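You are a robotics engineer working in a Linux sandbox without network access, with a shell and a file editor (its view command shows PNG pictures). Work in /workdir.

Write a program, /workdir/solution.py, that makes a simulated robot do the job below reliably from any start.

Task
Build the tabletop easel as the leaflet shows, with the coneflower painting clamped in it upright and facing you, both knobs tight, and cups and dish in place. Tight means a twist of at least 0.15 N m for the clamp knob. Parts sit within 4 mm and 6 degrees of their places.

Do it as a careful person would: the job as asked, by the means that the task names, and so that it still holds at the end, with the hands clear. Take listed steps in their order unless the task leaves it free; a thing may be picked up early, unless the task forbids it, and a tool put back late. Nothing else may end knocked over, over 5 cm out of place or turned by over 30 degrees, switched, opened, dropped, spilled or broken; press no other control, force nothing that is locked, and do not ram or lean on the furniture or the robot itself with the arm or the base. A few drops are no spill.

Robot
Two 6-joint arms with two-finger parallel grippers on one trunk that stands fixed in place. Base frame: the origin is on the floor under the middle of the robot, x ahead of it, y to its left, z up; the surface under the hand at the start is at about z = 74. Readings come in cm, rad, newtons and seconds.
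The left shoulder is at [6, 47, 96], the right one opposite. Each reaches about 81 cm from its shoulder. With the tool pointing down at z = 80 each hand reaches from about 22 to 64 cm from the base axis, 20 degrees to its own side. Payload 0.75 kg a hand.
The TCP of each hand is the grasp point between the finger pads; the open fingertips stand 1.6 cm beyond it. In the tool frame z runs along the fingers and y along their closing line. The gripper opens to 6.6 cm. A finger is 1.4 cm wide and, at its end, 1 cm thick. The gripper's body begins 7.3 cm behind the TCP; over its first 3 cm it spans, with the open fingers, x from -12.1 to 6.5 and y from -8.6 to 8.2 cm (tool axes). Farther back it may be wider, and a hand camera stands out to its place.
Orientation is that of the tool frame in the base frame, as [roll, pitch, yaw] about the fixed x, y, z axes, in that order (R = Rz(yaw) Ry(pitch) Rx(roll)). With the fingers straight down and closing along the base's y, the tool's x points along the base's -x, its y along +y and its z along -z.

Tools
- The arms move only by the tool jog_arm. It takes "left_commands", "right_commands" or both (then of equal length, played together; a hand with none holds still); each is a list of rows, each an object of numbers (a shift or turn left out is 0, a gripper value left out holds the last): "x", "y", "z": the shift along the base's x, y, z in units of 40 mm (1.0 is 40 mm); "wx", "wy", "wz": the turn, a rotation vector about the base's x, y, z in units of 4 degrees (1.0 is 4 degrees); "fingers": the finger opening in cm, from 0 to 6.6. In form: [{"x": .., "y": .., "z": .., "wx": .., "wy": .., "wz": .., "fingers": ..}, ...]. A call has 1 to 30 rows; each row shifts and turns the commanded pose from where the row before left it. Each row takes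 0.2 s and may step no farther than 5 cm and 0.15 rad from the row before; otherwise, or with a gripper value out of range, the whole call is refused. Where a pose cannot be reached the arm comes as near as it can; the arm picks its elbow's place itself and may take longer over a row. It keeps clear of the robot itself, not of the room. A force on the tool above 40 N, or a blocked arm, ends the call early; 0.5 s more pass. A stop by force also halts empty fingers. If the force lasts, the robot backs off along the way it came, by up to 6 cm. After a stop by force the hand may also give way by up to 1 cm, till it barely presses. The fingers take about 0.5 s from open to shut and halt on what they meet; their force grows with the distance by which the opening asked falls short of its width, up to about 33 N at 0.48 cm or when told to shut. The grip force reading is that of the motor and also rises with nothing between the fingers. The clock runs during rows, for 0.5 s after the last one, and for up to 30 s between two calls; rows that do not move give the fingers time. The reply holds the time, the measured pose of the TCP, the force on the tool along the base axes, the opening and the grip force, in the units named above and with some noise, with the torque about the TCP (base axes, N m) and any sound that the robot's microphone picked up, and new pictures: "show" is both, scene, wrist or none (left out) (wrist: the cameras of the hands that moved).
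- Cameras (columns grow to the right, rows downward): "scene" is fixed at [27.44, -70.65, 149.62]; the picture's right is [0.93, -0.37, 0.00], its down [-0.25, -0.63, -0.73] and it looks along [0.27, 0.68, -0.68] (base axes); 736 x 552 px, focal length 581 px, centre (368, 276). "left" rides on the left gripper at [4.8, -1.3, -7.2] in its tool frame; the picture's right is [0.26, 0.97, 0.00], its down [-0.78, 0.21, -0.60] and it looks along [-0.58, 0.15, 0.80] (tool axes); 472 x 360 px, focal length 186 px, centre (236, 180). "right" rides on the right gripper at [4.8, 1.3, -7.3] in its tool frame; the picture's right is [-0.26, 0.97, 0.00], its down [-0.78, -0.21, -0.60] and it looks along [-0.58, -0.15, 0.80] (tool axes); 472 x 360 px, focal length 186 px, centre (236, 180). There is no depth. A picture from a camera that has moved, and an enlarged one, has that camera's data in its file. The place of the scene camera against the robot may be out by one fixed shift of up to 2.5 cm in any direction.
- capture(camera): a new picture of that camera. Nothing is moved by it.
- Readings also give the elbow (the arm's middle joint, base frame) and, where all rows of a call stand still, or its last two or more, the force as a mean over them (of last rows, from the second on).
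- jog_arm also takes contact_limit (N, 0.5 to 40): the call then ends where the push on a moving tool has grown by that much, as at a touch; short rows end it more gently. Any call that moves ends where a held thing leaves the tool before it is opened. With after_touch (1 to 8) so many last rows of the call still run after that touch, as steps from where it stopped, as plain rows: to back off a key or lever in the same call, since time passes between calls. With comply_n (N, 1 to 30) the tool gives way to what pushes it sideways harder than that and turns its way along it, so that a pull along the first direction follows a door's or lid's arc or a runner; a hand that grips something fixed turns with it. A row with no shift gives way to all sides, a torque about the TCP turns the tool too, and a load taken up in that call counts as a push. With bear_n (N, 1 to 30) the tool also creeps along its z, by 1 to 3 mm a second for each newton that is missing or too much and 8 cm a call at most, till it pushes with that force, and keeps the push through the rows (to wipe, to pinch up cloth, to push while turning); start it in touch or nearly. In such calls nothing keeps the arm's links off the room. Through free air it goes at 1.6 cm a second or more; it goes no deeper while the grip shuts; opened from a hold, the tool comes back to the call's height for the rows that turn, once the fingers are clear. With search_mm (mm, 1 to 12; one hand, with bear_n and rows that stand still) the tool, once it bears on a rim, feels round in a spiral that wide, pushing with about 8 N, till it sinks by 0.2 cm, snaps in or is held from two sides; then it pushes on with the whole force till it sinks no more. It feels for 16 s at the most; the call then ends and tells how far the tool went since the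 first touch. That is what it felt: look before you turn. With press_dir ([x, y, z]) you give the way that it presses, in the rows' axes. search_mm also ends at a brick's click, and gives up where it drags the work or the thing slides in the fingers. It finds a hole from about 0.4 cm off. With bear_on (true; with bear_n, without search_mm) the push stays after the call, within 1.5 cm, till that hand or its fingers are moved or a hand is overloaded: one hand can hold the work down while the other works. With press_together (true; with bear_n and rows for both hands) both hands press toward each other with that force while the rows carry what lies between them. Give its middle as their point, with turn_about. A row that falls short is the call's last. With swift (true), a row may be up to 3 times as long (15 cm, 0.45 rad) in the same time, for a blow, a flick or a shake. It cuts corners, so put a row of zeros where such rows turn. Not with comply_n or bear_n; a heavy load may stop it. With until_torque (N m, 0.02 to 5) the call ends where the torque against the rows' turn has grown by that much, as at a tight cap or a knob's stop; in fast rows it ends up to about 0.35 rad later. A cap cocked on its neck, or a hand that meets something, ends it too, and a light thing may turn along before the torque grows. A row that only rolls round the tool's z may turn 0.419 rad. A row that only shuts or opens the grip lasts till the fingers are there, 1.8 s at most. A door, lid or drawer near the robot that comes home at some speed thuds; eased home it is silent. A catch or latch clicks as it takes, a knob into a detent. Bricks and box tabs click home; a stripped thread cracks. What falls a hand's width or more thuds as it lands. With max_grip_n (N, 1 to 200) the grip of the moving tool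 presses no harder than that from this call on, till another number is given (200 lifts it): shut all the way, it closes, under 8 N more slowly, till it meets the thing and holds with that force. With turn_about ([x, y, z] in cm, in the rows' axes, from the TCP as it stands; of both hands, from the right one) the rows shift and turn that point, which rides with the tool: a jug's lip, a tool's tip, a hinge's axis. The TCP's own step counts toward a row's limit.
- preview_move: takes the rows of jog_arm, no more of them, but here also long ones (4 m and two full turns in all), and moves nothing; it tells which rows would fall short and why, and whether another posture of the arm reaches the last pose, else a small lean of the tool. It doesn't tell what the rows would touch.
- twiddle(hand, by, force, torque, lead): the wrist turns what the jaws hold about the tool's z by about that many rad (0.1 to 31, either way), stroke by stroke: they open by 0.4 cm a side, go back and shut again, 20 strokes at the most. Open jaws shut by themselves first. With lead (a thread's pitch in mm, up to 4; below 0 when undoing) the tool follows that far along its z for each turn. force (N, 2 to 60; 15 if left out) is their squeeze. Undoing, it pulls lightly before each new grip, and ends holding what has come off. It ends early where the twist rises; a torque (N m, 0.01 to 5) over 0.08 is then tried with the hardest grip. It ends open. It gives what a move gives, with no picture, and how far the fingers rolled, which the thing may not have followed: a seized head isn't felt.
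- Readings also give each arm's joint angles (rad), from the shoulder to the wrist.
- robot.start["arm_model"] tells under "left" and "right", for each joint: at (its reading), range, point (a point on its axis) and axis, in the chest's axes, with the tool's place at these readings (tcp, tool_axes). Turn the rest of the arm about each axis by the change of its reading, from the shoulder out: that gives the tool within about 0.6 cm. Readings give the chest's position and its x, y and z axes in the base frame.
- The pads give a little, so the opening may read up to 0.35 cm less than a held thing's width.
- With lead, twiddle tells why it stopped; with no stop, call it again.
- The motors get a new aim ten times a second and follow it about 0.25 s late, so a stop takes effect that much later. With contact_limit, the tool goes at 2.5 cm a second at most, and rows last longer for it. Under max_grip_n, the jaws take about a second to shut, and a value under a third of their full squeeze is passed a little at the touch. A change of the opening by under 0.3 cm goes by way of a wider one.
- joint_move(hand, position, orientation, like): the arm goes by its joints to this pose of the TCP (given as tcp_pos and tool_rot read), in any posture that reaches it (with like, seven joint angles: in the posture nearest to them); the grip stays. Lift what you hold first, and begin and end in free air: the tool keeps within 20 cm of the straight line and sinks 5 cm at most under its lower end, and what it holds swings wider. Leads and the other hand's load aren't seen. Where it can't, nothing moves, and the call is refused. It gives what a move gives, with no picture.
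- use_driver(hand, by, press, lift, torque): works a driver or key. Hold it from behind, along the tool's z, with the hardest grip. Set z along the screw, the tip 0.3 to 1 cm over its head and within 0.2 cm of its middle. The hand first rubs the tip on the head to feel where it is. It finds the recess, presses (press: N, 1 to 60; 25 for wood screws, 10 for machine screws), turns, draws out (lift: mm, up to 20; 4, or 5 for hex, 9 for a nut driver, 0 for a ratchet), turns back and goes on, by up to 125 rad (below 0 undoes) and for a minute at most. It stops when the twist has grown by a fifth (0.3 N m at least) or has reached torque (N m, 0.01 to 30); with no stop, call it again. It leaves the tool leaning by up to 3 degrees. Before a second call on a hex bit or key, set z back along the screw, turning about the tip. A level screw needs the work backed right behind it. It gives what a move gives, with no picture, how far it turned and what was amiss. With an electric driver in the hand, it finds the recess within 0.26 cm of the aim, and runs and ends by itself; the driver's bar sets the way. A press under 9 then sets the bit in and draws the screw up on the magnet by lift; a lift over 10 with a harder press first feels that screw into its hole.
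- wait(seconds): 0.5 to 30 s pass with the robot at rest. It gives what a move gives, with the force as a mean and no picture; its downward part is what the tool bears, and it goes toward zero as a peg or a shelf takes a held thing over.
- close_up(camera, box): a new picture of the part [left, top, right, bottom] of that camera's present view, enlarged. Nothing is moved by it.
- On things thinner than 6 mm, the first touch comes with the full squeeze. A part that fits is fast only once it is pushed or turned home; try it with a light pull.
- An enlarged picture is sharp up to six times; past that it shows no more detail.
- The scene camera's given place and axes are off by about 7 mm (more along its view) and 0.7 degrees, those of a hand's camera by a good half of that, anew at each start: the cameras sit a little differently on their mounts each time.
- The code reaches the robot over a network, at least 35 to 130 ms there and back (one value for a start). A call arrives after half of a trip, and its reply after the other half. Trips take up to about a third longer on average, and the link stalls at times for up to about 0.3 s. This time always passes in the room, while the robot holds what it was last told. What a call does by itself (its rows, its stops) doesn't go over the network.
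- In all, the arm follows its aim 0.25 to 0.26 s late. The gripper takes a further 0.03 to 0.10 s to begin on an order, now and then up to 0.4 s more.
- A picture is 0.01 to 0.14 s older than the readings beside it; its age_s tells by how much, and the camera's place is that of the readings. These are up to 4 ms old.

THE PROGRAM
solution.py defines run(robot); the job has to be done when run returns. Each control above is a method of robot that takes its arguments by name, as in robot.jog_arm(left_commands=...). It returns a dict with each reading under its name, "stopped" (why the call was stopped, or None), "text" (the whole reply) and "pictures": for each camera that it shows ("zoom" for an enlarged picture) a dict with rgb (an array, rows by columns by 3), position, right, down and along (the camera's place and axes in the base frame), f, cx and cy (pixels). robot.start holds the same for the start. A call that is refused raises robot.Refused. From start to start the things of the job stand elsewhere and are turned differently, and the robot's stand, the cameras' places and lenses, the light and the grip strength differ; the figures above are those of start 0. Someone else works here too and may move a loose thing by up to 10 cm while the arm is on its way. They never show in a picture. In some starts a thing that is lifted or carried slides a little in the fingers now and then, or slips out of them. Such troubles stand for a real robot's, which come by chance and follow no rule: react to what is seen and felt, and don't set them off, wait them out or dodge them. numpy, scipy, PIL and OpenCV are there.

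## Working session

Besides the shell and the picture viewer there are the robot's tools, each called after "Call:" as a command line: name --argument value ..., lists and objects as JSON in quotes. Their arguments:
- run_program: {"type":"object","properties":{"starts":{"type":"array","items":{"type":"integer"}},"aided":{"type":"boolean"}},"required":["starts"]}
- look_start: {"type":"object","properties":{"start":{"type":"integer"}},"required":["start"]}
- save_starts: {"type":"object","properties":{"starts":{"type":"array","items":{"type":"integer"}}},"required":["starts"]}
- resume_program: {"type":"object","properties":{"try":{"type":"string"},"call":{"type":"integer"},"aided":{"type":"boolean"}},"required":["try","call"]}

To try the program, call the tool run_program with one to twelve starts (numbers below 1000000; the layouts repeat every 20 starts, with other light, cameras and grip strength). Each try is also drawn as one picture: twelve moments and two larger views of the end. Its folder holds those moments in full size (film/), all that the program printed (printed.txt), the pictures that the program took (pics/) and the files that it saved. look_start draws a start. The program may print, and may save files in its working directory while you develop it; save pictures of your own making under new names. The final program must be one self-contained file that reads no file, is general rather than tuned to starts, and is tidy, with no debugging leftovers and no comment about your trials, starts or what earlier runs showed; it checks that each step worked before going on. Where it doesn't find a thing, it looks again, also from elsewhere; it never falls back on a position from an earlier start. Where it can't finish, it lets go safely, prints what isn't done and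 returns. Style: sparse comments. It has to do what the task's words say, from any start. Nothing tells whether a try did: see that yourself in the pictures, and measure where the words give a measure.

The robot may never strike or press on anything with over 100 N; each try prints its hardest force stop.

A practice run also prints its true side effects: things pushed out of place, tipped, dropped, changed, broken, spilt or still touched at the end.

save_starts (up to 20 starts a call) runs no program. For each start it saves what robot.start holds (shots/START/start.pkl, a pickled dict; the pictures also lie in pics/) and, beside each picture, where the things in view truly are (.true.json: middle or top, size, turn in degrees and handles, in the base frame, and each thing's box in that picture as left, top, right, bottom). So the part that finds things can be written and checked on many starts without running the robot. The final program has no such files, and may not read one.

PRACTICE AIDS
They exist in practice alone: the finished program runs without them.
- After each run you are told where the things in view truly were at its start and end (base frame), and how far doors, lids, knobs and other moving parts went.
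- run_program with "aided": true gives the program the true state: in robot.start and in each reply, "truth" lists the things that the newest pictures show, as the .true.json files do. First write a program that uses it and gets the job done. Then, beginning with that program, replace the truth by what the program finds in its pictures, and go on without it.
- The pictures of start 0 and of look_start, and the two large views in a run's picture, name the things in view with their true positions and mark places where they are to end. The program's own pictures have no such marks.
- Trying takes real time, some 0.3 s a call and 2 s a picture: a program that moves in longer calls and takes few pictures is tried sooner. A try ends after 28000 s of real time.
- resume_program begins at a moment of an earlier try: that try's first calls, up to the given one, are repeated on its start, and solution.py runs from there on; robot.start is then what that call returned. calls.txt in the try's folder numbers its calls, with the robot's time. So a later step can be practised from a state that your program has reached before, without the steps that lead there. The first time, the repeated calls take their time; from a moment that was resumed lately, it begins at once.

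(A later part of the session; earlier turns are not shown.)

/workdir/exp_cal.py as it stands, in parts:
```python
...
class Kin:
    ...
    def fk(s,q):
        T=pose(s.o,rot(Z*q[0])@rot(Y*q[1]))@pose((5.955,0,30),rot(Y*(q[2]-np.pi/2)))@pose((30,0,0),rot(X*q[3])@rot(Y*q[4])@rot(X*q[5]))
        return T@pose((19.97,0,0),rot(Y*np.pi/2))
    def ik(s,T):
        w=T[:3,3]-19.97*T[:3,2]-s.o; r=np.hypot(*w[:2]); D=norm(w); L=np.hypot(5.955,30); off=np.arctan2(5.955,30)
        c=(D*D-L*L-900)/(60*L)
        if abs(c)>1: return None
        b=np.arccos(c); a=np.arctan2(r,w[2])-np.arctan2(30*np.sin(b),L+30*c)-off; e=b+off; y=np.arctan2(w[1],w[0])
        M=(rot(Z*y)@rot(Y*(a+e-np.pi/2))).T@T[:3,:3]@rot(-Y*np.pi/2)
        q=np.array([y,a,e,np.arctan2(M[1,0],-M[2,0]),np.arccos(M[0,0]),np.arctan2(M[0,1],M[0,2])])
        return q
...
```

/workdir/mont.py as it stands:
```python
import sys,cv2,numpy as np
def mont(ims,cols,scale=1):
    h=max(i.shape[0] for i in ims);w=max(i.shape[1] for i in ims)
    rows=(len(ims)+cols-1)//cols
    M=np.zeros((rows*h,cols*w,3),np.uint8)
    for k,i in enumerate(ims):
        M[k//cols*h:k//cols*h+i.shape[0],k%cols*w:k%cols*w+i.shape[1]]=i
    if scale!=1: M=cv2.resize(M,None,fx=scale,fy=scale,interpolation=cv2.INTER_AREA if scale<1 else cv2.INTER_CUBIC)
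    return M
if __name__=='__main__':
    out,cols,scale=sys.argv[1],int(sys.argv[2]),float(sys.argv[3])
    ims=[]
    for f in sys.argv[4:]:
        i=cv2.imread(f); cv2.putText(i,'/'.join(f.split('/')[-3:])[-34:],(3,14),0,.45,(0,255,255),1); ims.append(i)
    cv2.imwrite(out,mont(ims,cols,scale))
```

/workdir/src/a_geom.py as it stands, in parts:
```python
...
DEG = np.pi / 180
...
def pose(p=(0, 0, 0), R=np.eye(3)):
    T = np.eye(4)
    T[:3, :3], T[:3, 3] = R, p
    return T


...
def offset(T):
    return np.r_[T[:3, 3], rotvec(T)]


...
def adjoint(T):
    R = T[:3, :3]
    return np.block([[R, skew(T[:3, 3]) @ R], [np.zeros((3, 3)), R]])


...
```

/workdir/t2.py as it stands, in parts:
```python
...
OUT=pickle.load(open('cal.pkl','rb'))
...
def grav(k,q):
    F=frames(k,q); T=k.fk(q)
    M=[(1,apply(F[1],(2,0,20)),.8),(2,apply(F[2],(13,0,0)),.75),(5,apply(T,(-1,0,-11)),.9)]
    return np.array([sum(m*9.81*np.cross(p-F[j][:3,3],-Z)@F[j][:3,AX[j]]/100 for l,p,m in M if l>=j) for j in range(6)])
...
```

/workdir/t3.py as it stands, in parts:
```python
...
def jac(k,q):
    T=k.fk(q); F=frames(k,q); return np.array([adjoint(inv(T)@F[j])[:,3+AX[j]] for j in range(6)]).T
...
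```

```bash
cd /workdir; cat src/a_geom.py src/b_parts.py
```

```text
"""Builds the tabletop easel. Lengths are in cm, poses are 4 x 4 matrices in the board's world."""
import itertools

import cv2
import numpy as np
from numpy.linalg import inv, norm
from scipy.spatial import ConvexHull
from scipy.spatial.transform import Rotation

X, Y, Z = np.eye(3)
DEG = np.pi / 180


# ---------------------------------------------------------------- geometry

def unit(v):
    return np.asarray(v, float) / (norm(v, axis=-1, keepdims=True) + 1e-12)


def skew(v):
    return np.array([[0, -v[2], v[1]], [v[2], 0, -v[0]], [-v[1], v[0], 0]])


def rot(vec):
    angle = norm(vec)
    k = skew(vec) / (angle + 1e-12)
    return np.eye(3) + np.sin(angle) * k + (1 - np.cos(angle)) * k @ k


def rotvec(R):
    return Rotation.from_matrix(R[:3, :3]).as_rotvec()


def pose(p=(0, 0, 0), R=np.eye(3)):
    T = np.eye(4)
    T[:3, :3], T[:3, 3] = R, p
    return T


def shift(x=0.0, y=0.0, z=0.0):
    return pose((x, y, z))


def turn(axis, degrees, about=(0, 0, 0)):
    R = rot(unit(axis) * degrees * DEG)
    return pose(about - R @ np.asarray(about, float), R)


def nudge(six):
    return pose(six[:3], rot(six[3:]))


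def offset(T):
    return np.r_[T[:3, 3], rotvec(T)]


def apply(T, points):
    return np.asarray(points, float) @ T[:3, :3].T + T[:3, 3]


def adjoint(T):
    R = T[:3, :3]
    return np.block([[R, skew(T[:3, 3]) @ R], [np.zeros((3, 3)), R]])


def apart(A, B):
    """Distance and angle in degrees between two poses."""
    d = offset(inv(A) @ B)
    return norm(d[:3]), norm(d[3:]) / DEG


def blend(A, B, t):
    d = offset(inv(A) @ B)
    return A @ nudge(d * t)


def swing(a, b):
    """The smallest rotation that takes direction a to direction b."""
    c = np.cross(a, b)
    return rot(unit(c) * np.arctan2(norm(c), np.dot(a, b)))


def heading(T):
    return np.arctan2(T[1, 0] - T[0, 1], T[0, 0] + T[1, 1]) / DEG


def box(xs, ys, zs):
    return np.array(list(itertools.product(xs, ys, zs)), float)


def prism(outline, zs):
    return np.array([(x, y, z) for x, y in outline for z in zs], float)


def lathe(profile, x=0.0, y=0.0, sides=24):
    angles = np.arange(sides) * 2 * np.pi / sides
    grow = 2 / (1 + np.cos(np.pi / sides))
    return np.array([(x + grow * r * np.cos(a), y + grow * r * np.sin(a), z) for r, z in profile for a in angles])


def octagon(hx, hy, cut):
    return [(sx * x, sy * y) for sx in (-1, 1) for sy in (-1, 1) for x, y in ((hx, hy - cut), (hx - cut, hy))]


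class Convex:
    def __init__(self, corners):
        hull = ConvexHull(corners)
        self.corners = corners[hull.vertices]
        planes = hull.equations[np.unique(hull.equations.round(5) + 0.0, axis=0, return_index=True)[1]]
        self.n, self.d = planes[:, :3], planes[:, 3]
        self.centre = (corners.min(0) + corners.max(0)) / 2
        self.radius = norm(corners - self.centre, axis=1).max()
        edges = {}
        for i, (face, others) in enumerate(zip(hull.simplices, hull.neighbors)):
            for k, j in enumerate(others):
                n1, n2 = hull.equations[i, :3], hull.equations[j, :3]
                if n1 @ n2 < 0.9999:
                    edges[tuple(sorted(np.delete(face, k)))] = n1, n2
        self.edges = [(corners[a], corners[b], *edges[a, b]) for a, b in sorted(edges)]

    def depth(self, points):
        """Negative inside; outside, no more than the true distance."""
        return (points @ self.n.T + self.d).max(-1)

    def span(self, eye, rays):
        """Where the rays eye + t * ray enter and leave."""
        rate = rays @ self.n.T
        t = -(self.n @ eye + self.d) / np.where(np.abs(rate) < 1e-9, 1e-9, rate)
        return np.where(rate <= -1e-9, t, -np.inf).max(1), np.where(rate > -1e-9, t, np.inf).min(1)


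class Shape:
    """Convex solids less convex holes, with points along the edges that a camera may see."""

    def __init__(self, solids, holes=(), step=0.15, blur=0.02, keep=None):
        self.blur = blur
        self.solids, self.holes = [Convex(c) for c in solids], [Convex(c) for c in holes]
        self.corners = np.vstack([s.corners for s in self.solids])
        self.centre = (self.corners.min(0) + self.corners.max(0)) / 2
        self.radius = norm(self.corners - self.centre, axis=1).max()
        rows = []
        for piece in self.solids + self.holes:
            for a, b, n1, n2 in piece.edges:
                soft = n1 @ n2 > 0.6
                if not (soft and piece in self.holes):
                    count = int(norm(b - a) / step + 0.437) or 1
                    rows += [np.r_[a + (b - a) * (i + 0.5) / count, unit(b - a), n1, n2, soft]
                             for i in range(count)]
        rows = np.array(rows)
        P, along, n1 = rows[:, :3], rows[:, 3:6], rows[:, 6:9]
        ring = np.arange(12) * np.pi / 6 + 0.13
        filled = np.mean([self.inside(P + 0.02 * (np.cos(a) * n1 + np.sin(a) * np.cross(along, n1))) for a in ring], 0)
        rows = rows[np.where(rows[:, 12] > 0, filled < 0.55, np.abs(filled - 0.5) > 0.1) & (filled > 0) & (filled < 1)]
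        rows = rows[keep(rows[:, :3])] if keep else rows
        self.P, self.along, self.n1, self.n2 = np.split(rows[:, :12], 4, axis=1)
        self.soft = rows[:, 12] > 0

    def inside(self, points):
        hit = np.any([s.depth(points) < 0 for s in self.solids], 0)
        for hole in self.holes:
            hit &= hole.depth(points) > 0
        return hit

    def hides(self, eye, points):
        """Which points lie behind this shape as seen from eye (all in the shape's frame)."""
        rays = points - eye
        length = norm(rays, axis=1)
        rays = rays / length[:, None]
        hidden = np.zeros(len(points), bool)
        for solid in self.solids:
            to = solid.centre - eye
            near = np.flatnonzero(~hidden & (to @ to - (rays @ to) ** 2 < solid.radius ** 2))
            if len(near):
                t0, t1 = solid.span(eye, rays[near])
                t0, t1 = np.maximum(t0, 0.3), np.minimum(t1, length[near] - 0.01)
                near, t0, t1 = near[t1 > t0], t0[t1 > t0], t1[t1 > t0]
                through = t1 - t0
                for hole in self.holes if len(near) else ():
                    h0, h1 = hole.span(eye, rays[near])
                    through -= np.maximum(np.minimum(h1, t1) - np.maximum(h0, t0), 0)
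                hidden[near] = through > 0.02
        return hidden


def spread(cm, degrees):
    """A pose covariance from one or three figures each for shift and turn."""
    return np.diag(np.r_[np.broadcast_to(cm, 3), np.broadcast_to(degrees, 3) * DEG] ** 2 + 1e-12)


class Body:
    """A frame that may carry a shape, ride on a parent and be uncertain (cov, in its own axes)."""

    def __init__(self, name, shape=None, local=np.eye(4), parent=None, cov=None):
        self.name, self.shape, self.local, self.parent, self.cov = name, shape, local, parent, cov

    @property
    def T(self):
        return self.local if self.parent is None else self.parent.T @ self.local

    @property
    def centre(self):
        return apply(self.T, self.shape.centre)

    def chain(self):
        return [self] + (self.parent.chain() if self.parent else [])

    def attach(self, parent, cov=None):
        self.local = self.T if parent is None else inv(parent.T) @ self.T
        self.parent, self.cov = parent, cov


# ---------------------------------------------------------------- the kit and the gripper
# Each part has x towards the easel's back, y to its left and z up, as it sits in the finished easel.

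TABLE_Z, BOARD_Z = 74.0, 75.1
PLATE, SPAN, LEAN = 1.75, 5.5, 12.0
SOCKET, SHAFT, STUD, PEG_HOLE = 4.15, 23.3, 25.4, 6.5
FRAME = shift(2.09, 0, PLATE) @ turn(Y, LEAN)
SIDES = (1, -1)


def socket_block(hx, hy, y):
    top = apply(FRAME, box((-hx, hx), (y - hy, y + hy), (SOCKET,)))
    return np.vstack([top, top - np.outer(top[:, 2] - PLATE, FRAME[:3, 2] / FRAME[2, 2])])


def bar(xs, zs, half=8.8):
    return box(xs, (-half, half), zs)


def slots():
    return [box((-0.77, 0.77), (s * SPAN - 1.07, s * SPAN + 1.07), (0, 1.6)) for s in SIDES]


RESTS = ([box((-9.5, -2.5), (y - 0.39, y + 0.39), (0, 1.4)) for y in (28.72, 36.72)]
         + [box((x - 0.39, x + 0.39), (13.4, 21.4), (0, 0.8)) for x in (-10, 5)]
         + [box((-3.9, -1.72), (y - 0.39, y + 0.39), (0, 1.2)) for y in (-16, -31)]
         + [box((11.7, 13.5), (s * 3.5 - 0.9, s * 3.5 + 0.9), (0, 2.2)) for s in SIDES])
SHAPES = {
    'board': Shape([box((-16.5, 16.5), (-42, 42), (TABLE_Z - BOARD_Z, 0))], step=0.4, blur=0.2),
    'rests': Shape(RESTS, [lathe([(0.33, 0.5), (0.33, 2.2)], 12.6, s * 3.5) for s in SIDES], blur=0.05),
    'base': Shape([box((-9.65, 9.65), (-10.5, 10.5), (0, PLATE))] + [socket_block(1.49, 1.785, s * SPAN) for s in SIDES],
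                  [socket_block(0.727, 1.025, s * SPAN) for s in SIDES]
                  + [lathe([(2.19, PLATE - 0.7), (2.19, PLATE)], -6.365, s * 7.21) for s in SIDES]
                  + [bar((-8.65, -4.08), (PLATE - 0.7, PLATE), 3.39)]),
    'upright': Shape([np.vstack([prism(octagon(0.7, 1.0, 0.12), (0.1, SHAFT - 0.1)), prism(octagon(0.6, 0.9, 0.07), (0, SHAFT))]),
                      lathe([(0.285, SHAFT), (0.285, STUD)], sides=12)],
                     [apply(shift(z=PEG_HOLE) @ turn(Y, 90), lathe([(0.33, -0.7), (0.33, 0.7)], sides=16))], step=0.1),
    'peg': Shape([lathe([(0.62, 0), (0.7, 0.08), (0.7, 1.42), (0.62, 1.5)]),
                  lathe([(0.17, -2), (0.285, -1.82), (0.285, 0)], sides=16)], step=0.06),
    'ledge': Shape([bar((-3.6, 1.5), (0, 1.6)), bar((-3.6, -3.15), (1.6, 2.28)), bar((-1.9, -1.45), (1.6, 2.28))], slots()),
    'painting': Shape([bar((-0.2, 0.2), (0, 11), 8)]),
    'clamp': Shape([bar((-1.9, 1.5), (0, 1.6)), bar((-1.9, -1.45), (-0.7, 0))], slots()),
    'rail': Shape([bar((-1.2, 1.2), (0, 1.2), 7.5)], [lathe([(0.39, 0), (0.39, 1.2)], 0, s * SPAN, 16) for s in SIDES]),
    'knob': Shape([lathe([(1.25, 0.42), (1.34, 0.52), (1.34, 1.5), (1.25, 1.6)]), lathe([(0.75, 0), (0.75, 0.42)])],
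                  [lathe([(0.32, 0), (0.32, 1.6)], sides=16)], step=0.1, blur=0.04),
    'cup': Shape([lathe([(1.9, 0), (2.1, 0.2), (2.1, 3.6)])], [lathe([(1.95, 0.3), (1.95, 3.6)])], blur=0.05),
    'dish': Shape([np.vstack([prism(octagon(2.2, 3.3, 0.3), (0.15, 1.72)), prism(octagon(2.05, 3.15, 0.25), (0,))])],
                  [box((-1.9, 1.9), (-3, 3), (0.3, 1.72))], blur=0.08),
}


def finger_shape(side):
    mirror = (1, side, 1)
    wedge = np.vstack([box((-0.21, 0.815), (0.02, 0.08), (1.56,)), box((-2.51, 2.07), (0.636, 3.13), (-5,))])
    window = np.vstack([box((0.173,), (0.188, 0.932), (-0.265,)), box((-1.5, 1.136), (0.633, 3.133), (-5,))])

    def telling(P):
        inner = side * P[:, 1] < 0.04 + 0.094 * (1.56 - P[:, 2])
        near = P[:, 0] > 0.77 + 0.191 * (1.56 - P[:, 2])
        return (P[:, 2] > np.where(P[:, 0] < 0.17, -4.6, np.where(inner, -3.2, -2))) & (inner | near)

    return Shape([wedge * mirror], [window * mirror], step=0.08, keep=telling)
```

```bash
cd /workdir; cat src/c_vision.py exp_cal.py dev.py
```

```text
# ---------------------------------------------------------------- fitting shapes to pictures

def stated_pose(picture):
    u, _, vt = np.linalg.svd(np.array([picture['right'], picture['down'], picture['along']], float).T)
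    return pose(picture['position'], u @ vt)


class View:
    """A picture and the body that its camera rides on."""

    def __init__(self, picture, camera):
        self.camera, self.f = camera, picture['f']
        self.c = np.array([picture['cx'], picture['cy']]) - 0.5
        self.rgb = np.asarray(picture['rgb'], np.float32)
        self.size = np.array(self.rgb.shape[1::-1])
        self.tone = cv2.GaussianBlur(16 * np.sqrt(self.rgb + 4), (0, 0), 0.6)
        self.maps = {}

    def pixels(self, local):
        return self.f * local[..., :2] / np.maximum(local[..., 2:], 0.1) + self.c

    def project(self, points):
        return self.pixels(apply(inv(self.camera.T), points))

    def within(self, uv, margin=2):
        return np.all((uv > margin) & (uv < self.size - 1 - margin), -1)

    def rays(self, uv):
        flat = (np.asarray(uv, float) - self.c) / self.f
        return np.concatenate([flat, np.ones_like(flat[..., :1])], -1) @ self.camera.T[:3, :3].T

    def on_level(self, uv, z):
        eye, rays = self.camera.T[:3, 3], self.rays(uv)
        return eye + rays * (z - eye[2]) / rays[..., 2:]

    def sample(self, image, uv):
        flat = np.asarray(uv, np.float32).reshape(-1, 2)
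        padded = np.vstack([flat, np.zeros((-len(flat) % 1024, 2), np.float32)]).reshape(-1, 1024, 2)
        values = cv2.remap(image, padded, None, cv2.INTER_LINEAR, borderMode=cv2.BORDER_REPLICATE)
        return values.reshape(-1, *image.shape[2:])[:len(flat)].reshape(*uv.shape[:-1], *image.shape[2:])

    def hidden(self, points, bodies):
        eye, hidden = self.camera.T[:3, 3], np.zeros(len(points), bool)
        rays = unit(points - eye)
        for body in bodies:
            back, to = inv(body.T), body.centre - eye
            near = np.flatnonzero(~hidden & (to @ to - (rays @ to) ** 2 < body.shape.radius ** 2))
            if len(near):
                hidden[near] = body.shape.hides(apply(back, eye), apply(back, points[near]))
        return hidden

    def outline(self, body, blockers, gap=5):
        """Visible edge points of a body: their indices, camera coordinates, pixels and pixel normals."""
        shape, T = body.shape, inv(self.camera.T) @ body.T
        sight = shape.P - inv(T)[:3, 3]
        local = apply(T, shape.P)
        uv = self.pixels(local)
        rim = np.sum(sight * shape.n1, 1) * np.sum(sight * shape.n2, 1) < 0
        idx = np.flatnonzero((local[:, 2] > 1) & self.within(uv) & (rim | ~shape.soft))
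        tangent = self.pixels(local[idx] + 0.01 * shape.along[idx] @ T[:3, :3].T) - uv[idx]
        normal = unit(tangent[:, ::-1] * (1, -1))
        cells = np.c_[uv[idx] // gap, np.arctan2(*normal.T) % np.pi // 0.8, local[idx, 2] // 1.5].astype(int)
        keep = np.unique(cells @ (1, 1000, 10 ** 6, 10 ** 7), return_index=True)[1]
        keep = keep[~self.hidden(apply(body.T, shape.P[idx[keep]]), [body] + [b for b in blockers if b is not body])]
        return idx[keep], local[idx[keep]], uv[idx[keep]], normal[keep]

    def crossings(self, uv, normal, reach):
        """Offsets and strengths of the picture's edges along each normal."""
        steps = np.arange(-reach - 2, reach + 3)
        lines = uv[:, None] + steps[:, None] * normal[:, None]
        side = (normal[:, ::-1] * (1, -1))[:, None]
        strips = np.array([self.sample(self.tone, lines + k * side) for k in (-2, -1, 0, 1, 2)])
        slope = norm(strips[:, :, 2:].mean(0) - strips[:, :, :-2].mean(0), axis=-1) / 2
        askew = norm(strips[3, :, 1:-1] - strips[1, :, 1:-1], axis=-1) / 2
        a, b, c = slope[:, :-2], slope[:, 1:-1], slope[:, 2:]
        peak = (b > a) & (b >= c) & (askew[:, 1:-1] < 0.5 * b + 1.5) & self.within(lines[:, 2:-2], 1)
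        strength = np.where(peak, b ** 2 / (b ** 2 + 5.0 ** 2) * (1 + 0.1 * np.log1p(b)) / 1.4, 0)
        where = steps[2:-2] + 0.5 * (a - c) / np.minimum(a - 2 * b + c, -1e-6) * peak
        best = np.argsort(-strength, axis=1)[:, :3 + reach // 3]
        return np.take_along_axis(where, best, 1), np.take_along_axis(strength, best, 1)

    def edge_maps(self, blur):
        """For each of eight directions, how near a pixel lies to an edge with that normal."""
        if blur not in self.maps:
            dx, dy = (cv2.Sobel(self.tone, -1, *d) / 8 for d in ((1, 0), (0, 1)))
            xx, xy, yy = (cv2.GaussianBlur((a * b).sum(2), (0, 0), 0.8) for a, b in ((dx, dx), (dx, dy), (dy, dy)))
            power, angle = np.hypot(xx - yy, 2 * xy), np.arctan2(2 * xy, xx - yy) / 2
            strength = power / (power + 4.0 ** 2)
            disc = cv2.getStructuringElement(cv2.MORPH_ELLIPSE, (2 * blur + 1,) * 2)
            layers = [strength * np.cos(angle - k * np.pi / 8) ** 12 for k in range(8)]
            layers = [cv2.GaussianBlur(cv2.dilate(m, disc), (0, 0), 0.5 + blur / 2) for m in layers]
            self.maps[blur] = np.array(layers) - 0.6 * np.mean(layers, 0)
        return self.maps[blur]

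    def edge_score(self, uv, normal, blur):
        bins = np.rint(np.arctan2(normal[..., 1], normal[..., 0]) * 8 / np.pi).astype(int) % 8
        at = np.clip(np.rint(uv).astype(int), 0, self.size - 1)
        return self.edge_maps(blur)[bins, at[..., 1], at[..., 0]] * self.within(uv)


def pixel_rates(view, body, local, free):
    """How the pixels of a body's points move with the six coordinates of each free body."""
    x, y, z = local.T
    zero = 0 * z
    by_point = view.f / z[:, None, None] * np.array([[zero + 1, zero, -x / z], [zero, zero + 1, -y / z]]).transpose(2, 0, 1)
    by_twist = np.concatenate([by_point, np.cross(local[:, None], by_point)], 2)
    back = inv(view.camera.T)
    signs = [(b in body.chain()) - (b in view.camera.chain()) for b in free]
    return by_twist @ np.hstack([s * adjoint(back @ b.T) if s else np.zeros((6, 6)) for s, b in zip(signs, free)])


def fit(views, bodies, blockers, free, reaches=(8, 4, 2), search=True):
    """Moves the free bodies until the bodies' edges lie on those in the pictures.
    Returns each body's share of matched edge points, their number, and the free bodies' covariances."""
    starts = [b.local for b in free]
    prior = np.zeros((6 * len(free),) * 2)
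    for k, b in enumerate(free):
        prior[6 * k:6 * k + 6, 6 * k:6 * k + 6] = b.cov
    stiff, info = inv(prior), 0 * prior

    def gather(gap):
        for view in views:
            for body in bodies:
                _, local, uv, normal = view.outline(body, blockers, gap)
                if len(uv):
                    yield view, body, local, uv, normal, pixel_rates(view, body, local, free)

    def move(step):
        for k, b in enumerate(free):
            b.local = b.local @ nudge(step[6 * k:6 * k + 6])

    if search:
        move(coarse_step(list(gather(9)), prior))
    match = {body: (0.0, 0) for body in bodies}
    for reach in reaches:
        sets = list(gather(5))
        if not sets:
            break
        J = np.vstack([np.einsum('ni,nij->nj', s[4], s[5]) for s in sets])
        where, strength = map(np.vstack, zip(*(s[0].crossings(s[3], s[4], reach) for s in sets)))
        noise = np.concatenate([1.0 + (s[1].shape.blur * s[0].f / s[2][:, 2]) ** 2 for s in sets])
        drift = np.concatenate([offset(inv(s) @ b.local) for s, b in zip(starts, free)])
        step = np.zeros(len(drift))
        for width in np.geomspace(reach / 2, max(reach / 4, 0.6), 8):
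            error = where - (J @ step)[:, None]
            pull = strength * np.exp(-0.5 * (error / width) ** 2)
            trust = pull.sum(1) / (pull.sum(1) + 0.15)
            aim = (pull * where).sum(1) / (pull.sum(1) + 1e-9)
            weighted = J.T * trust / (noise + width ** 2)
            info = weighted @ J
            step = np.linalg.solve(info + stiff, weighted @ aim - stiff @ drift)
        move(step)
        hit = (np.minimum(strength * 2, 1) * np.exp(-0.5 * error ** 2 / noise[:, None])).max(1)
        owner = np.concatenate([[bodies.index(s[1])] * len(s[3]) for s in sets])
        match = {b: (hit[owner == k].sum() / max(np.sum(owner == k), 1), np.sum(owner == k)) for k, b in enumerate(bodies)}
    cov = inv(info / 4 + stiff)
    return match, {b: cov[6 * k:6 * k + 6, 6 * k:6 * k + 6] for k, b in enumerate(free)}


def coarse_step(sets, prior):
    """A random search over the prior for the step that best lays the edges on the pictures' own."""
    random = np.random.default_rng(0)
    root = np.linalg.cholesky(prior)
    best = np.zeros((1, len(prior)))
    if not sets:
        return best[0]
    rates = [s[5] @ root for s in sets]
    wander = np.sqrt(np.mean(np.concatenate([np.sum(r ** 2, (1, 2)) for r in rates])) / 2)
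    total = sum(len(r) for r in rates)
    for scale in (1.3, 0.5, 0.25, 0.12):
        if wander * scale < 1.5:
            break
        blur = int(min(np.ceil(wander * scale / 5), 4))
        tries = np.vstack([best, best[random.integers(len(best), size=900)] + scale * random.normal(size=(900, len(prior)))])
        score = sum(s[0].edge_score(s[3] + np.einsum('nij,tj->tni', r, tries, optimize=True), s[4], blur).sum(1)
                    for s, r in zip(sets, rates)) / total
        best = tries[np.argsort(0.002 * np.sum(tries ** 2, 1) - score)[:12]]
    return root @ best[0]

import pickle
class Kin:
    def __init__(s,robot,side):
        s.side=side; s.sg=np.array([1,1,1,1,1,1.]) if side=='right' else np.array([-1,1,1,-1,1,-1.])
        s.o=np.array([6,47 if side=='left' else -47,96.])
    def fk(s,q):
        T=pose(s.o,rot(Z*q[0])@rot(Y*q[1]))@pose((5.955,0,30),rot(Y*(q[2]-np.pi/2)))@pose((30,0,0),rot(X*q[3])@rot(Y*q[4])@rot(X*q[5]))
        return T@pose((19.97,0,0),rot(Y*np.pi/2))
    def ik(s,T):
        w=T[:3,3]-19.97*T[:3,2]-s.o; r=np.hypot(*w[:2]); D=norm(w); L=np.hypot(5.955,30); off=np.arctan2(5.955,30)
        c=(D*D-L*L-900)/(60*L)
        if abs(c)>1: return None
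        b=np.arccos(c); a=np.arctan2(r,w[2])-np.arctan2(30*np.sin(b),L+30*c)-off; e=b+off; y=np.arctan2(w[1],w[0])
        M=(rot(Z*y)@rot(Y*(a+e-np.pi/2))).T@T[:3,:3]@rot(-Y*np.pi/2)
        q=np.array([y,a,e,np.arctan2(M[1,0],-M[2,0]),np.arccos(M[0,0]),np.arctan2(M[0,1],M[0,2])])
        return q
    def ok(s,q): return q is not None and q[1]<1.2 and .35<q[2]<2.6 and abs(q[3])<2.6 and .25<q[4]<2.1 and abs(q[5])<2.9
    def read(s,o): return np.delete(o[s.side+'_joint angles'],2)*s.sg
def tcp(o,side): return pose(o[side+'_tcp_pos'],Rotation.from_euler('xyz',o[side+'_tool_rot']).as_matrix())
def run(robot):
    LOG=[]; s=robot.start; K={h:Kin(robot,h) for h in('left','right')}
    cmd={h:tcp(s,h) for h in K}
    def go(h,q,tag,show='wrist',fingers=None):
        k=K[h]; q0=k.ik(cmd[h]); n=1
        while True:
            Ts=[k.fk(q0+(q-q0)*t) for t in np.linspace(0,1,n+1)]
            if all(apart(a,b)[0]<3.5 and apart(a,b)[1]<8 for a,b in zip(Ts,Ts[1:])): break
            n+=1
        rows=[]; Ts[0]=cmd[h]
        for a,b in zip(Ts,Ts[1:]):
            r=dict(zip(('x','y','z','wx','wy','wz'),map(float,np.r_[(b-a)[:3,3]/4,rotvec(b[:3,:3]@a[:3,:3].T)/DEG/4])))
            if fingers is not None: r['fingers']=fingers
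            rows.append(r)
        rows+=[{}]*2
        while rows:
            o=robot.jog_arm(**{h+'_commands':rows[:30]},show=show if len(rows)<=30 else 'none'); rows=rows[30:]
            if o['stopped']: print(tag,o['stopped'][:100]); break
        cmd[h]=tcp(o,h) if o['stopped'] else Ts[-1]
        LOG.append((tag,h,q,cmd[h],o)); return o
    base=np.array([t['centre'] for t in s['truth'] if t['name']=='easel base'][0])
    down=rot(Y*np.pi)
    park={h:K[h].ik(pose((30,sg*45,112),down)) for h,sg in(('left',1),('right',-1))}
    for h in K: go(h,K[h].ik(shift(z=5)@cmd[h]),'up','none'); go(h,park[h],'park')
    rng=np.random.default_rng(int(base[0]*10))
    hull=box((-12,6.5),(-8.6,8.6),(-12,-7.3)); hull=np.vstack([hull,[[0,0,2]]])
    for h,sg in(('left',1),('right',-1)):
        k=K[h]; qs=[]
        while len(qs)<28:
            p=np.array([rng.uniform(26,52),base[1]+sg*rng.uniform(-6,28),rng.uniform(86,106)])
            look=unit(base+rng.normal(size=3)*(5,5,0)-p)
            R=rot(look*rng.uniform(-np.pi,np.pi))@swing(unit((-.3,0,.95)),look)
            T=pose(p,R); q=k.ik(T)
            if k.ok(q) and apply(T,hull)[:,2].min()>85 and apply(T,hull)[:,0].min()>14: qs.append(q)
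        cur=park[h]
        while qs:
            def clear(q): return all(apply(k.fk(cur+(q-cur)*t),hull)[:,2].min()>84.5 for t in np.linspace(0,1,15))
            i=min(range(len(qs)),key=lambda i:norm(qs[i]-cur)+100*(not clear(qs[i]))); q=qs.pop(i)
            if clear(q): cur=q; go(h,cur,'pose')
        mid=k.ik(shift(z=0)@pose((35,base[1]+sg*15,108),down)); go(h,mid,'pose')
        cur=k.ik(pose((base[0]-4,base[1]+sg*10,93),rot(X*-sg*.4)@down)); go(h,cur,'pose')
        if h=='right':
            for j in range(6):
                for a in (.02,.04,.03,.02,.01,0,-.02,0): go(h,cur+np.eye(6)[j]*a*(1 if j<2 else 2),'j%d'%j)
        for g in (6.6,5,3.5,2,1,0,6.6): go(h,cur,'gap',fingers=g)
        go(h,mid,'pose','none'); go(h,park[h],'park','none')
    sc=s['pictures']['scene']; k=K['right']
    for ax in (Y,X,-X,-Z):
        best=None
        for _ in range(3000):
            p=np.array([rng.uniform(35,50),rng.uniform(-25,-5),rng.uniform(100,112)])
            d=unit(np.array(sc['position'])-p); R=rot(d*rng.uniform(-np.pi,np.pi))@swing(ax,d); T=pose(p,R); q=k.ik(T)
            if k.ok(q) and apply(T,hull)[:,2].min()>90 and (best is None or norm(q[3:]-(0,1,0))<norm(best[3:]-(0,1,0))): best=q
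        if best is None: continue
        o=go('right',best,'shape','none')
        u=View(sc,Body('c',local=stated_pose(sc))).project(apply(tcp(o,'right'),(-2,0,-8))); w=sc['f']*22/norm(np.array(sc['position'])-tcp(o,'right')[:3,3])
        z=robot.close_up(camera='scene',box=[int(x) for x in (max(u[0]-w,0),max(u[1]-.75*w,0),min(u[0]+w,736),min(u[1]+.75*w,552))]); o['pictures']=z['pictures']
    pickle.dump((s,LOG),open('log.pkl','wb'))
import os
os.environ["OMP_NUM_THREADS"]=os.environ["OPENBLAS_NUM_THREADS"]="1"
import pickle,json,sys,os,glob,time
for f in sorted(glob.glob('/workdir/src/[a-x]_*.py')): exec(compile(open(f).read(),f,'exec'))
from mont import mont
np.set_printoptions(precision=3,suppress=True,linewidth=160)
def draw(view,bodies,blockers=(),scale=1,gap=3):
    im=cv2.resize(np.ascontiguousarray(view.rgb[...,::-1]).astype(np.uint8),None,fx=scale,fy=scale,interpolation=cv2.INTER_CUBIC)
    for k,b in enumerate(bodies):
        _,_,uv,n=view.outline(b,blockers,gap)
        col=[(0,255,0),(255,255,0),(255,0,255),(255,0,0),(0,255,255)][k%5]
        for p in (uv+.5)*scale-.5: im[int(round(p[1])),int(round(p[0]))]=col; im[min(int(round(p[1]))+1,im.shape[0]-1),int(round(p[0]))]=col
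    return im
```

```bash
cd /workdir; cat t2.py t3.py; cat mont.py; ls start0/pics shots/0/pics; ls runs/*
```

```text
from dev import *
src=open('exp_cal.py').read(); exec(src[:src.index('def run')])
OUT=pickle.load(open('cal.pkl','rb'))
def frames(k,q):
    T1=pose(k.o,rot(Z*q[0])); T2=T1@pose(R=rot(Y*q[1])); T3=T2@pose((5.955,0,30),rot(Y*(q[2]-np.pi/2))); T4=T3@pose((30,0,0),rot(X*q[3])); T5=T4@pose(R=rot(Y*q[4])); T6=T5@pose(R=rot(X*q[5]))
    return [T1,T2,T3,T4,T5,T6]
AX=[2,1,1,0,1,0]
def grav(k,q):
    F=frames(k,q); T=k.fk(q)
    M=[(1,apply(F[1],(2,0,20)),.8),(2,apply(F[2],(13,0,0)),.75),(5,apply(T,(-1,0,-11)),.9)]
    return np.array([sum(m*9.81*np.cross(p-F[j][:3,3],-Z)@F[j][:3,AX[j]]/100 for l,p,m in M if l>=j) for j in range(6)])
if __name__=='__main__':
  import PIL.Image
  im=np.full((4*230,6*250,3),255,np.uint8)
  for r,((st,h),R) in enumerate(OUT.items()):
    k=Kin(None,h)
    D=[]
    for tag,q,cmd,o,read,true,m,c in R:
        qr=k.ik(read); qt=k.ik(true); D.append((qr,(qt-qr+np.pi)%(2*np.pi)-np.pi,grav(k,qr),k.ik(cmd)-qr,k.read(o)-qr))
    D=np.array(D); P=[i for i,x in enumerate(R) if x[0]=='pose']
    print(st,h,'enc-ik',D[:,4].mean(0),D[:,4].std(0)*1000,'minmatch',min(x[6] for x in R).round(2))
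    for j in range(6):
        g=D[P,2,j]; e=D[P,1,j]*57.3; mv=np.sign(np.diff(np.r_[0,D[P,0,j]]))
        gm=max(np.abs(g).max(),1e-3)
        cv2.rectangle(im,(j*250,r*230),(j*250+249,r*230+229),(0,0,0)); cv2.line(im,(j*250,r*230+115),(j*250+249,r*230+115),(200,200,200)); cv2.line(im,(j*250+125,r*230),(j*250+125,r*230+229),(200,200,200))
        sc=[100,100,60,35,35,35][j]
        cv2.putText(im,f'{st}{h} j{j} g{gm:.2f} +-{115/sc:.1f}d',(j*250+3,r*230+12),0,.4,(0,0,0))
        for a,b,s,q0 in zip(g,e,mv,D[P,0,j]): cv2.circle(im,(int(j*250+125+(a/gm if j else q0)*115),int(r*230+115-b*sc)),3,(0,0,255) if s>0 else (255,0,0),-1)
    if h=='right' and st==14:
        for j in range(6):
            I=[i for i,x in enumerate(R) if x[0]=='j%d'%j]
            print('j',j,'read',(D[I,0,j]-D[I[-1],0,j])*1000,'err',D[I,1,j]*1000,'lag',D[I,3,j]*1000)
  cv2.imwrite('v/a.png',im)
from t2 import *
def jac(k,q):
    T=k.fk(q); F=frames(k,q); return np.array([adjoint(inv(T)@F[j])[:,3+AX[j]] for j in range(6)]).T
MOUNT={h:pose((4.8,sg*1.3,-7.33),rot(np.array(r))) for h,sg,r in(('left',-1,(-.5445,-.4177,1.2643)),('right',1,(-.4497,-.5806,1.759)))}
if __name__=='__main__':
 im=np.full((4*200,6*250,3),255,np.uint8)
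 for r,((st,h),R) in enumerate(OUT.items()):
    k=Kin(None,h)
    a=np.array([offset(inv(k.fk(k.read(x[3])))@tcp(x[3],h)) for x in R]); b=np.array([offset(inv(tcp(x[3],h))@x[4]) for x in R])
    print(st,h,'fk-tcp',a.mean(0),a.std(0),'\n   tcp-cam',b.mean(0),b.std(0))
    P=[x for x in R if x[0]=='pose']
    E=np.array([offset(inv(x[4])@x[5]) for x in P]); G=np.array([-x[4][2,:3] for x in P])
    for j,(c,gi) in enumerate(((0,0),(1,1),(2,2),(3,1),(4,0),(5,1))):
        sc=80 if c<3 else 1200
        cv2.rectangle(im,(j*250,r*200),(j*250+249,r*200+199),(0,0,0)); cv2.line(im,(j*250,r*200+100),(j*250+249,r*200+100),(200,200,200)); cv2.line(im,(j*250+125,r*200),(j*250+125,r*200+199),(200,200,200))
        cv2.putText(im,f'{st}{h} e{c} vs g{gi}',(j*250+3,r*200+12),0,.4,(0,0,0))
        for u,w in zip(G[:,gi],E[:,c]): cv2.circle(im,(int(j*250+125+u*115),int(r*200+100-w*sc)),3,(0,0,255),-1)
    if h=='right' and st==14:
        for j in range(6):
            I=[x for x in R if x[0]=='j%d'%j]
            print('j',j,'read',[int(1000*(k.read(x[3])[j]-k.read(I[-1][3])[j])) for x in I],'lag',[int(1000*(x[1][j]-k.read(x[3])[j])) for x in I],'err',[int(1000*(k.ik(x[5])[j]-k.ik(x[4])[j])) for x in I])
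 cv2.imwrite('v/a.png',im)
import sys,cv2,numpy as np
def mont(ims,cols,scale=1):
    h=max(i.shape[0] for i in ims);w=max(i.shape[1] for i in ims)
    rows=(len(ims)+cols-1)//cols
    M=np.zeros((rows*h,cols*w,3),np.uint8)
    for k,i in enumerate(ims):
        M[k//cols*h:k//cols*h+i.shape[0],k%cols*w:k%cols*w+i.shape[1]]=i
    if scale!=1: M=cv2.resize(M,None,fx=scale,fy=scale,interpolation=cv2.INTER_AREA if scale<1 else cv2.INTER_CUBIC)
    return M
if __name__=='__main__':
    out,cols,scale=sys.argv[1],int(sys.argv[2]),float(sys.argv[3])
    ims=[]
    for f in sys.argv[4:]:
        i=cv2.imread(f); cv2.putText(i,'/'.join(f.split('/')[-3:])[-34:],(3,14),0,.45,(0,255,255),1); ims.append(i)
    cv2.imwrite(out,mont(ims,cols,scale))
shots/0/pics:
000_left.json
000_left.png
000_left.true.json
000_right.json
000_right.png
000_right.true.json
000_scene.json
000_scene.png
000_scene.true.json

start0/pics:
000_left.json
000_left.png
000_right.json
000_right.png
000_scene.json
000_scene.png
runs/001_start0:
calls.txt
film
film.png
pics
printed.txt
solution.py

runs/003_start17:
calls.txt
film
film.png
pics
printed.txt
solution.py

runs/004_start0:
calls.txt
film
film.png
log.pkl
pics
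printed.txt
solution.py

runs/005_start0:
calls.txt
film
film.png
log.pkl
pics
printed.txt
solution.py

runs/005_start1:
calls.txt
film
film.png
log.pkl
pics
printed.txt
solution.py

runs/005_start13:
calls.txt
film
film.png
log.pkl
pics
printed.txt
solution.py

runs/005_start18:
calls.txt
film
film.png
log.pkl
pics
printed.txt
solution.py

runs/006_start1:
calls.txt
film
film.png
log.pkl
pics
printed.txt
solution.py

runs/006_start14:
calls.txt
film
film.png
log.pkl
pics
printed.txt
solution.py

runs/006_start17:
calls.txt
film
film.png
pics
printed.txt
solution.py
```

View /workdir/start0/pics/000_scene.png

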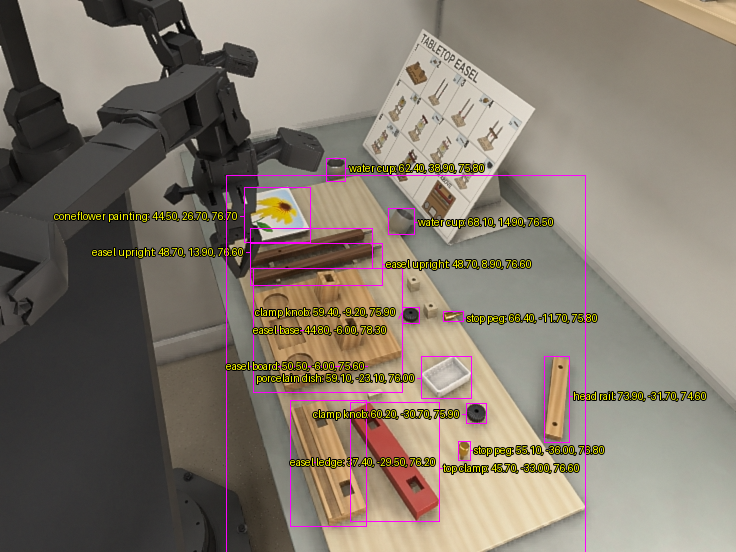

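```bash
cd /workdir; cat > t4.py <<'E'
from t3 import *
def feats(k,q,kind):
    T=k.fk(q); J=jac(k,q); g=grav(k,q); cols=[]
    if 'j' in kind: cols+= [J[:,j] for j in range(6)]
    if 'g' in kind: cols+= [J[:,j]*g[j] for j in range(1,6)]
    if 'b' in kind: cols+= list(adjoint(inv(T)@pose(k.o)).T)
    if 'm' in kind: cols+= list(np.eye(6))
    if 's' in kind: cols+= [J[:,j]*np.sign(g[j]) for j in range(1,6)]
    if 't' in kind: cols+= [J[:,j]*np.tanh(g[j]/.05) for j in range(3,6)]
    if 'k' in kind: cols+= [J[:,j]*q[j] for j in range(6)]
    if 'c' in kind: cols+= [J[:,j]*f(q[j]) for j in range(6) for f in (np.sin,np.cos)]
    return np.array(cols).T
W=np.array([1/.15]*3+[1/(.4*DEG)]*3)
for (st,h),R in OUT.items():
    k=Kin(None,h); P=[x for x in R if x[0]=='pose']
    E=np.array([offset(inv(x[4])@x[5]) for x in P])
    print(st,h,len(P),'rms',np.sqrt((E**2).mean(0))*[1,1,1,57,57,57])
    for kind in ('m','j','jm','jb','jmb','jg','jgm','jgmb','jmbt','jmbgt','jmbk','jmbc'):
        A=np.array([feats(k,k.ik(x[4]),kind) for x in P])
        Aw=(A*W[:,None]).reshape(-1,A.shape[2]); b=(E*W).ravel()
        res=[]
        for i in range(len(P)):
            m=np.ones(len(b),bool); m[6*i:6*i+6]=0
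            c=np.linalg.solve(Aw[m].T@Aw[m]+1e-3*np.eye(Aw.shape[1]),Aw[m].T@b[m]); res.append(E[i]-A[i]@c)
        res=np.array(res)
        print('  ',kind.ljust(6),np.sqrt((res**2).mean(0))*[1,1,1,57,57,57], (c[:6]*57).round(1) if kind[0]=='j' else c*[1,1,1,57,57,57], (c[6:11]*57).round(1) if 'g' in kind else '')
E
python t4.py
```

```text
1 left 30 rms [0.782 0.687 0.816 2.51  2.599 1.234]
   m      [0.806 0.71  0.735 2.505 2.687 1.197] [ 0.067 -0.025 -0.396  0.61  -0.187  0.432] 
   j      [0.141 0.157 0.099 0.467 0.481 0.151] [ 2.  -0.2  0.3 -4.5  1.5  4.1] 
   jm     [0.139 0.142 0.099 0.431 0.47  0.158] [ 1.9 -0.1  0.2 -4.5  1.5  2.1] 
   jb     [0.08  0.076 0.069 0.207 0.231 0.105] [ 0.5  0.5 -0.2 -4.5  1.6  3.1] 
   jmb    [0.086 0.074 0.068 0.147 0.148 0.11 ] [ 0.5  0.5 -0.3 -4.5  1.6  1.6] 
   jg     [0.144 0.156 0.111 0.434 0.457 0.167] [ 2.  -0.4 -1.5 -4.5  1.5  4.1] [ 0.   0.5  0.1 -0.9 -1.1]
   jgm    [0.136 0.147 0.109 0.395 0.451 0.191] [ 1.9 -0.1 -1.5 -4.5  1.5  2.1] [ 0.   0.5 -0.1 -0.8 -0.9]
   jgmb   [0.087 0.077 0.071 0.138 0.148 0.11 ] [ 0.5  0.3 -0.1 -4.5  1.7  1.6] [ 0.  -0.  -0.1 -0.1 -1. ]
   jmbt   [0.087 0.074 0.07  0.14  0.14  0.11 ] [ 0.5  0.3 -0.3 -4.5  1.7  1.6] 
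   jmbgt  [0.088 0.077 0.072 0.138 0.145 0.118] [ 0.5  0.3 -0.2 -4.5  1.7  1.6] [ 0.  -0.   0.  -0.1  1. ]
   jmbk   [0.089 0.076 0.071 0.146 0.151 0.112] [ 0.5  0.4 -0.3 -4.5  1.6  1.6] 
   jmbc   [0.09  0.074 0.069 0.149 0.152 0.115] [ 0.5  1.1 -0.7 -4.4  2.   1.6] 
1 right 30 rms [0.203 0.283 0.235 0.545 0.639 0.463]Traceback (most recent call last):
  File "/workdir/t4.py", line 19, in <module>
    A=np.array([feats(k,k.ik(x[4]),kind) for x in P])
                ~~~~~^^^^^^^^^^^^^^^^^^^
  File "/workdir/t4.py", line 3, in feats
    T=k.fk(q); J=jac(k,q); g=grav(k,q); cols=[]
  File "<string>", line 8, in fk
TypeError: 'NoneType' object is not subscriptable
```

```bash
cd /workdir; sed -i "s/P=\[x for x in R if x\[0\]=='pose'\]/P=[x for x in R if x[0]=='pose' and k.ik(x[4]) is not None]/; s/for kind in (.*/for kind in ('j','jb','jmb','jgmb','jmbt'):/; s/(c\[6:11\]\*57).round(1) if 'g' in kind else ''/(c[6:]*([57]*5+[1,1,1,57,57,57]*2 if 'g' in kind else [1,1,1,57,57,57]*3)[:len(c)-6]).round(2)/" t4.py; python t4.py
```

```text
1 left 30 rms [0.782 0.687 0.816 2.51  2.599 1.234]
   j      [0.141 0.157 0.099 0.467 0.481 0.151] [ 2.  -0.2  0.3 -4.5  1.5  4.1] []
   jb     [0.08  0.076 0.069 0.207 0.231 0.105] [ 0.5  0.5 -0.2 -4.5  1.6  3.1] [ 0.54  0.78 -0.39 -0.31 -0.8   0.5 ]
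   jmb    [0.086 0.074 0.068 0.147 0.148 0.11 ] [ 0.5  0.5 -0.3 -4.5  1.6  1.6] [ 0.56  0.74 -0.44 -0.29 -0.74  0.51  0.01 -0.02 -0.06 -0.15 -0.18  1.58]
   jgmb   [0.087 0.077 0.071 0.138 0.148 0.11 ] [ 0.5  0.3 -0.1 -4.5  1.7  1.6] [ 0.   -0.04 -0.15 -0.14 -1.04  0.58  0.73 -0.48 -0.14 -0.63  0.51  0.02 -0.03 -0.1  -0.15 -0.18  1.57]
   jmbt   [0.087 0.074 0.07  0.14  0.14  0.11 ] [ 0.5  0.3 -0.3 -4.5  1.7  1.6] [ 0.56  0.74 -0.46 -0.12 -0.61  0.51  0.02 -0.03 -0.09 -0.14 -0.18  1.58 -0.   -0.   -0.  ]
1 right 29 rms [0.205 0.288 0.231 0.553 0.62  0.457]
   j      [0.104 0.123 0.077 0.218 0.282 0.334] [ 0.4 -0.1  0.4 -0.9 -0.2  0.3] []
   jb     [0.065 0.098 0.052 0.13  0.228 0.077] [ 0.1 -0.1 -0.2 -0.9  0.3  0.2] [-0.29  0.1  -0.39 -0.06  0.    0.05]
   jmb    [0.058 0.071 0.05  0.124 0.129 0.078] [ 0.  -0.2 -0.2 -0.9  0.4  0.1] [-0.23  0.2  -0.55 -0.04  0.    0.03  0.07  0.05 -0.15  0.02 -0.2   0.07]
   jgmb   [0.061 0.071 0.048 0.118 0.135 0.075] [ 0.  -0.4  0.1 -0.9  0.5  0.1] [ 0.01 -0.07 -0.23 -0.03 -0.57 -0.22  0.2  -0.61 -0.16  0.14  0.04  0.07  0.05 -0.2   0.02 -0.21  0.07]
   jmbt   [0.058 0.071 0.05  0.119 0.134 0.068] [ 0.  -0.3 -0.2 -0.9  0.4  0.1] [-0.24  0.2  -0.56 -0.12  0.09  0.03  0.07  0.05 -0.17  0.02 -0.2   0.06 -0.   -0.   -0.  ]
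14 left 30 rms [0.399 0.448 0.334 2.183 1.849 1.657]
   j      [0.138 0.161 0.125 0.273 0.343 0.106] [-0.4  0.6 -0.6  2.5  1.4  0.3] []
   jb     [0.065 0.08  0.071 0.206 0.324 0.128] [-0.2  0.1  0.6  2.3  1.1  0.4] [ 0.45 -0.22 -0.01  0.11 -0.43 -0.24]
   jmb    [0.063 0.078 0.069 0.158 0.152 0.108] [-0.3 -0.2  0.4  2.3  1.4  0.1] [ 0.49 -0.27 -0.19  0.33 -0.27 -0.25  0.04 -0.01 -0.14 -0.11 -0.31  0.14]
   jgmb   [0.064 0.08  0.067 0.15  0.153 0.11 ] [-0.3 -0.6  0.5  2.3  1.4  0.1] [ 0.02  0.02 -0.09 -0.2  -0.87  0.55 -0.29 -0.27  0.4  -0.22 -0.27  0.05 -0.02 -0.18 -0.11 -0.31  0.12]
   jmbt   [0.062 0.079 0.069 0.146 0.151 0.118] [-0.3 -0.3  0.5  2.2  1.4  0.1] [ 0.5  -0.27 -0.21  0.41 -0.22 -0.26  0.05 -0.02 -0.17 -0.11 -0.31  0.14 -0.   -0.   -0.  ]
14 right 29 rms [0.506 0.511 0.322 1.473 1.608 2.439]
   j      [0.114 0.171 0.161 0.315 0.412 0.198] [-0.9  0.7 -0.6  0.6  2.3  1.4] []
   jb     [0.086 0.161 0.165 0.197 0.352 0.197] [-0.1  0.8 -0.5  0.7  2.4  2.1] [ 0.5  -0.33 -0.29  0.17 -0.65 -0.11]
   jmb    [0.103 0.137 0.17  0.166 0.279 0.2  ] [-0.1  0.6 -0.5  0.7  2.5  1.1] [ 0.58 -0.28 -0.41  0.08 -0.5  -0.09  0.03  0.08 -0.13  0.16 -0.25  1.08]
   jgmb   [0.109 0.124 0.181 0.149 0.254 0.213] [-0.1 -0.1  0.1  0.7  2.6  1.1] [ 0.04 -0.13 -0.5  -0.35 -1.82  0.65 -0.23 -0.58 -0.22 -0.29 -0.09  0.04  0.09 -0.25  0.18 -0.23  1.09]
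   jmbt   [0.103 0.139 0.172 0.148 0.266 0.215] [-0.1  0.5 -0.5  0.8  2.5  1.1] [ 0.59 -0.26 -0.45 -0.04 -0.43 -0.1   0.03  0.08 -0.18  0.18 -0.24  1.07 -0.   -0.   -0.  ]
```

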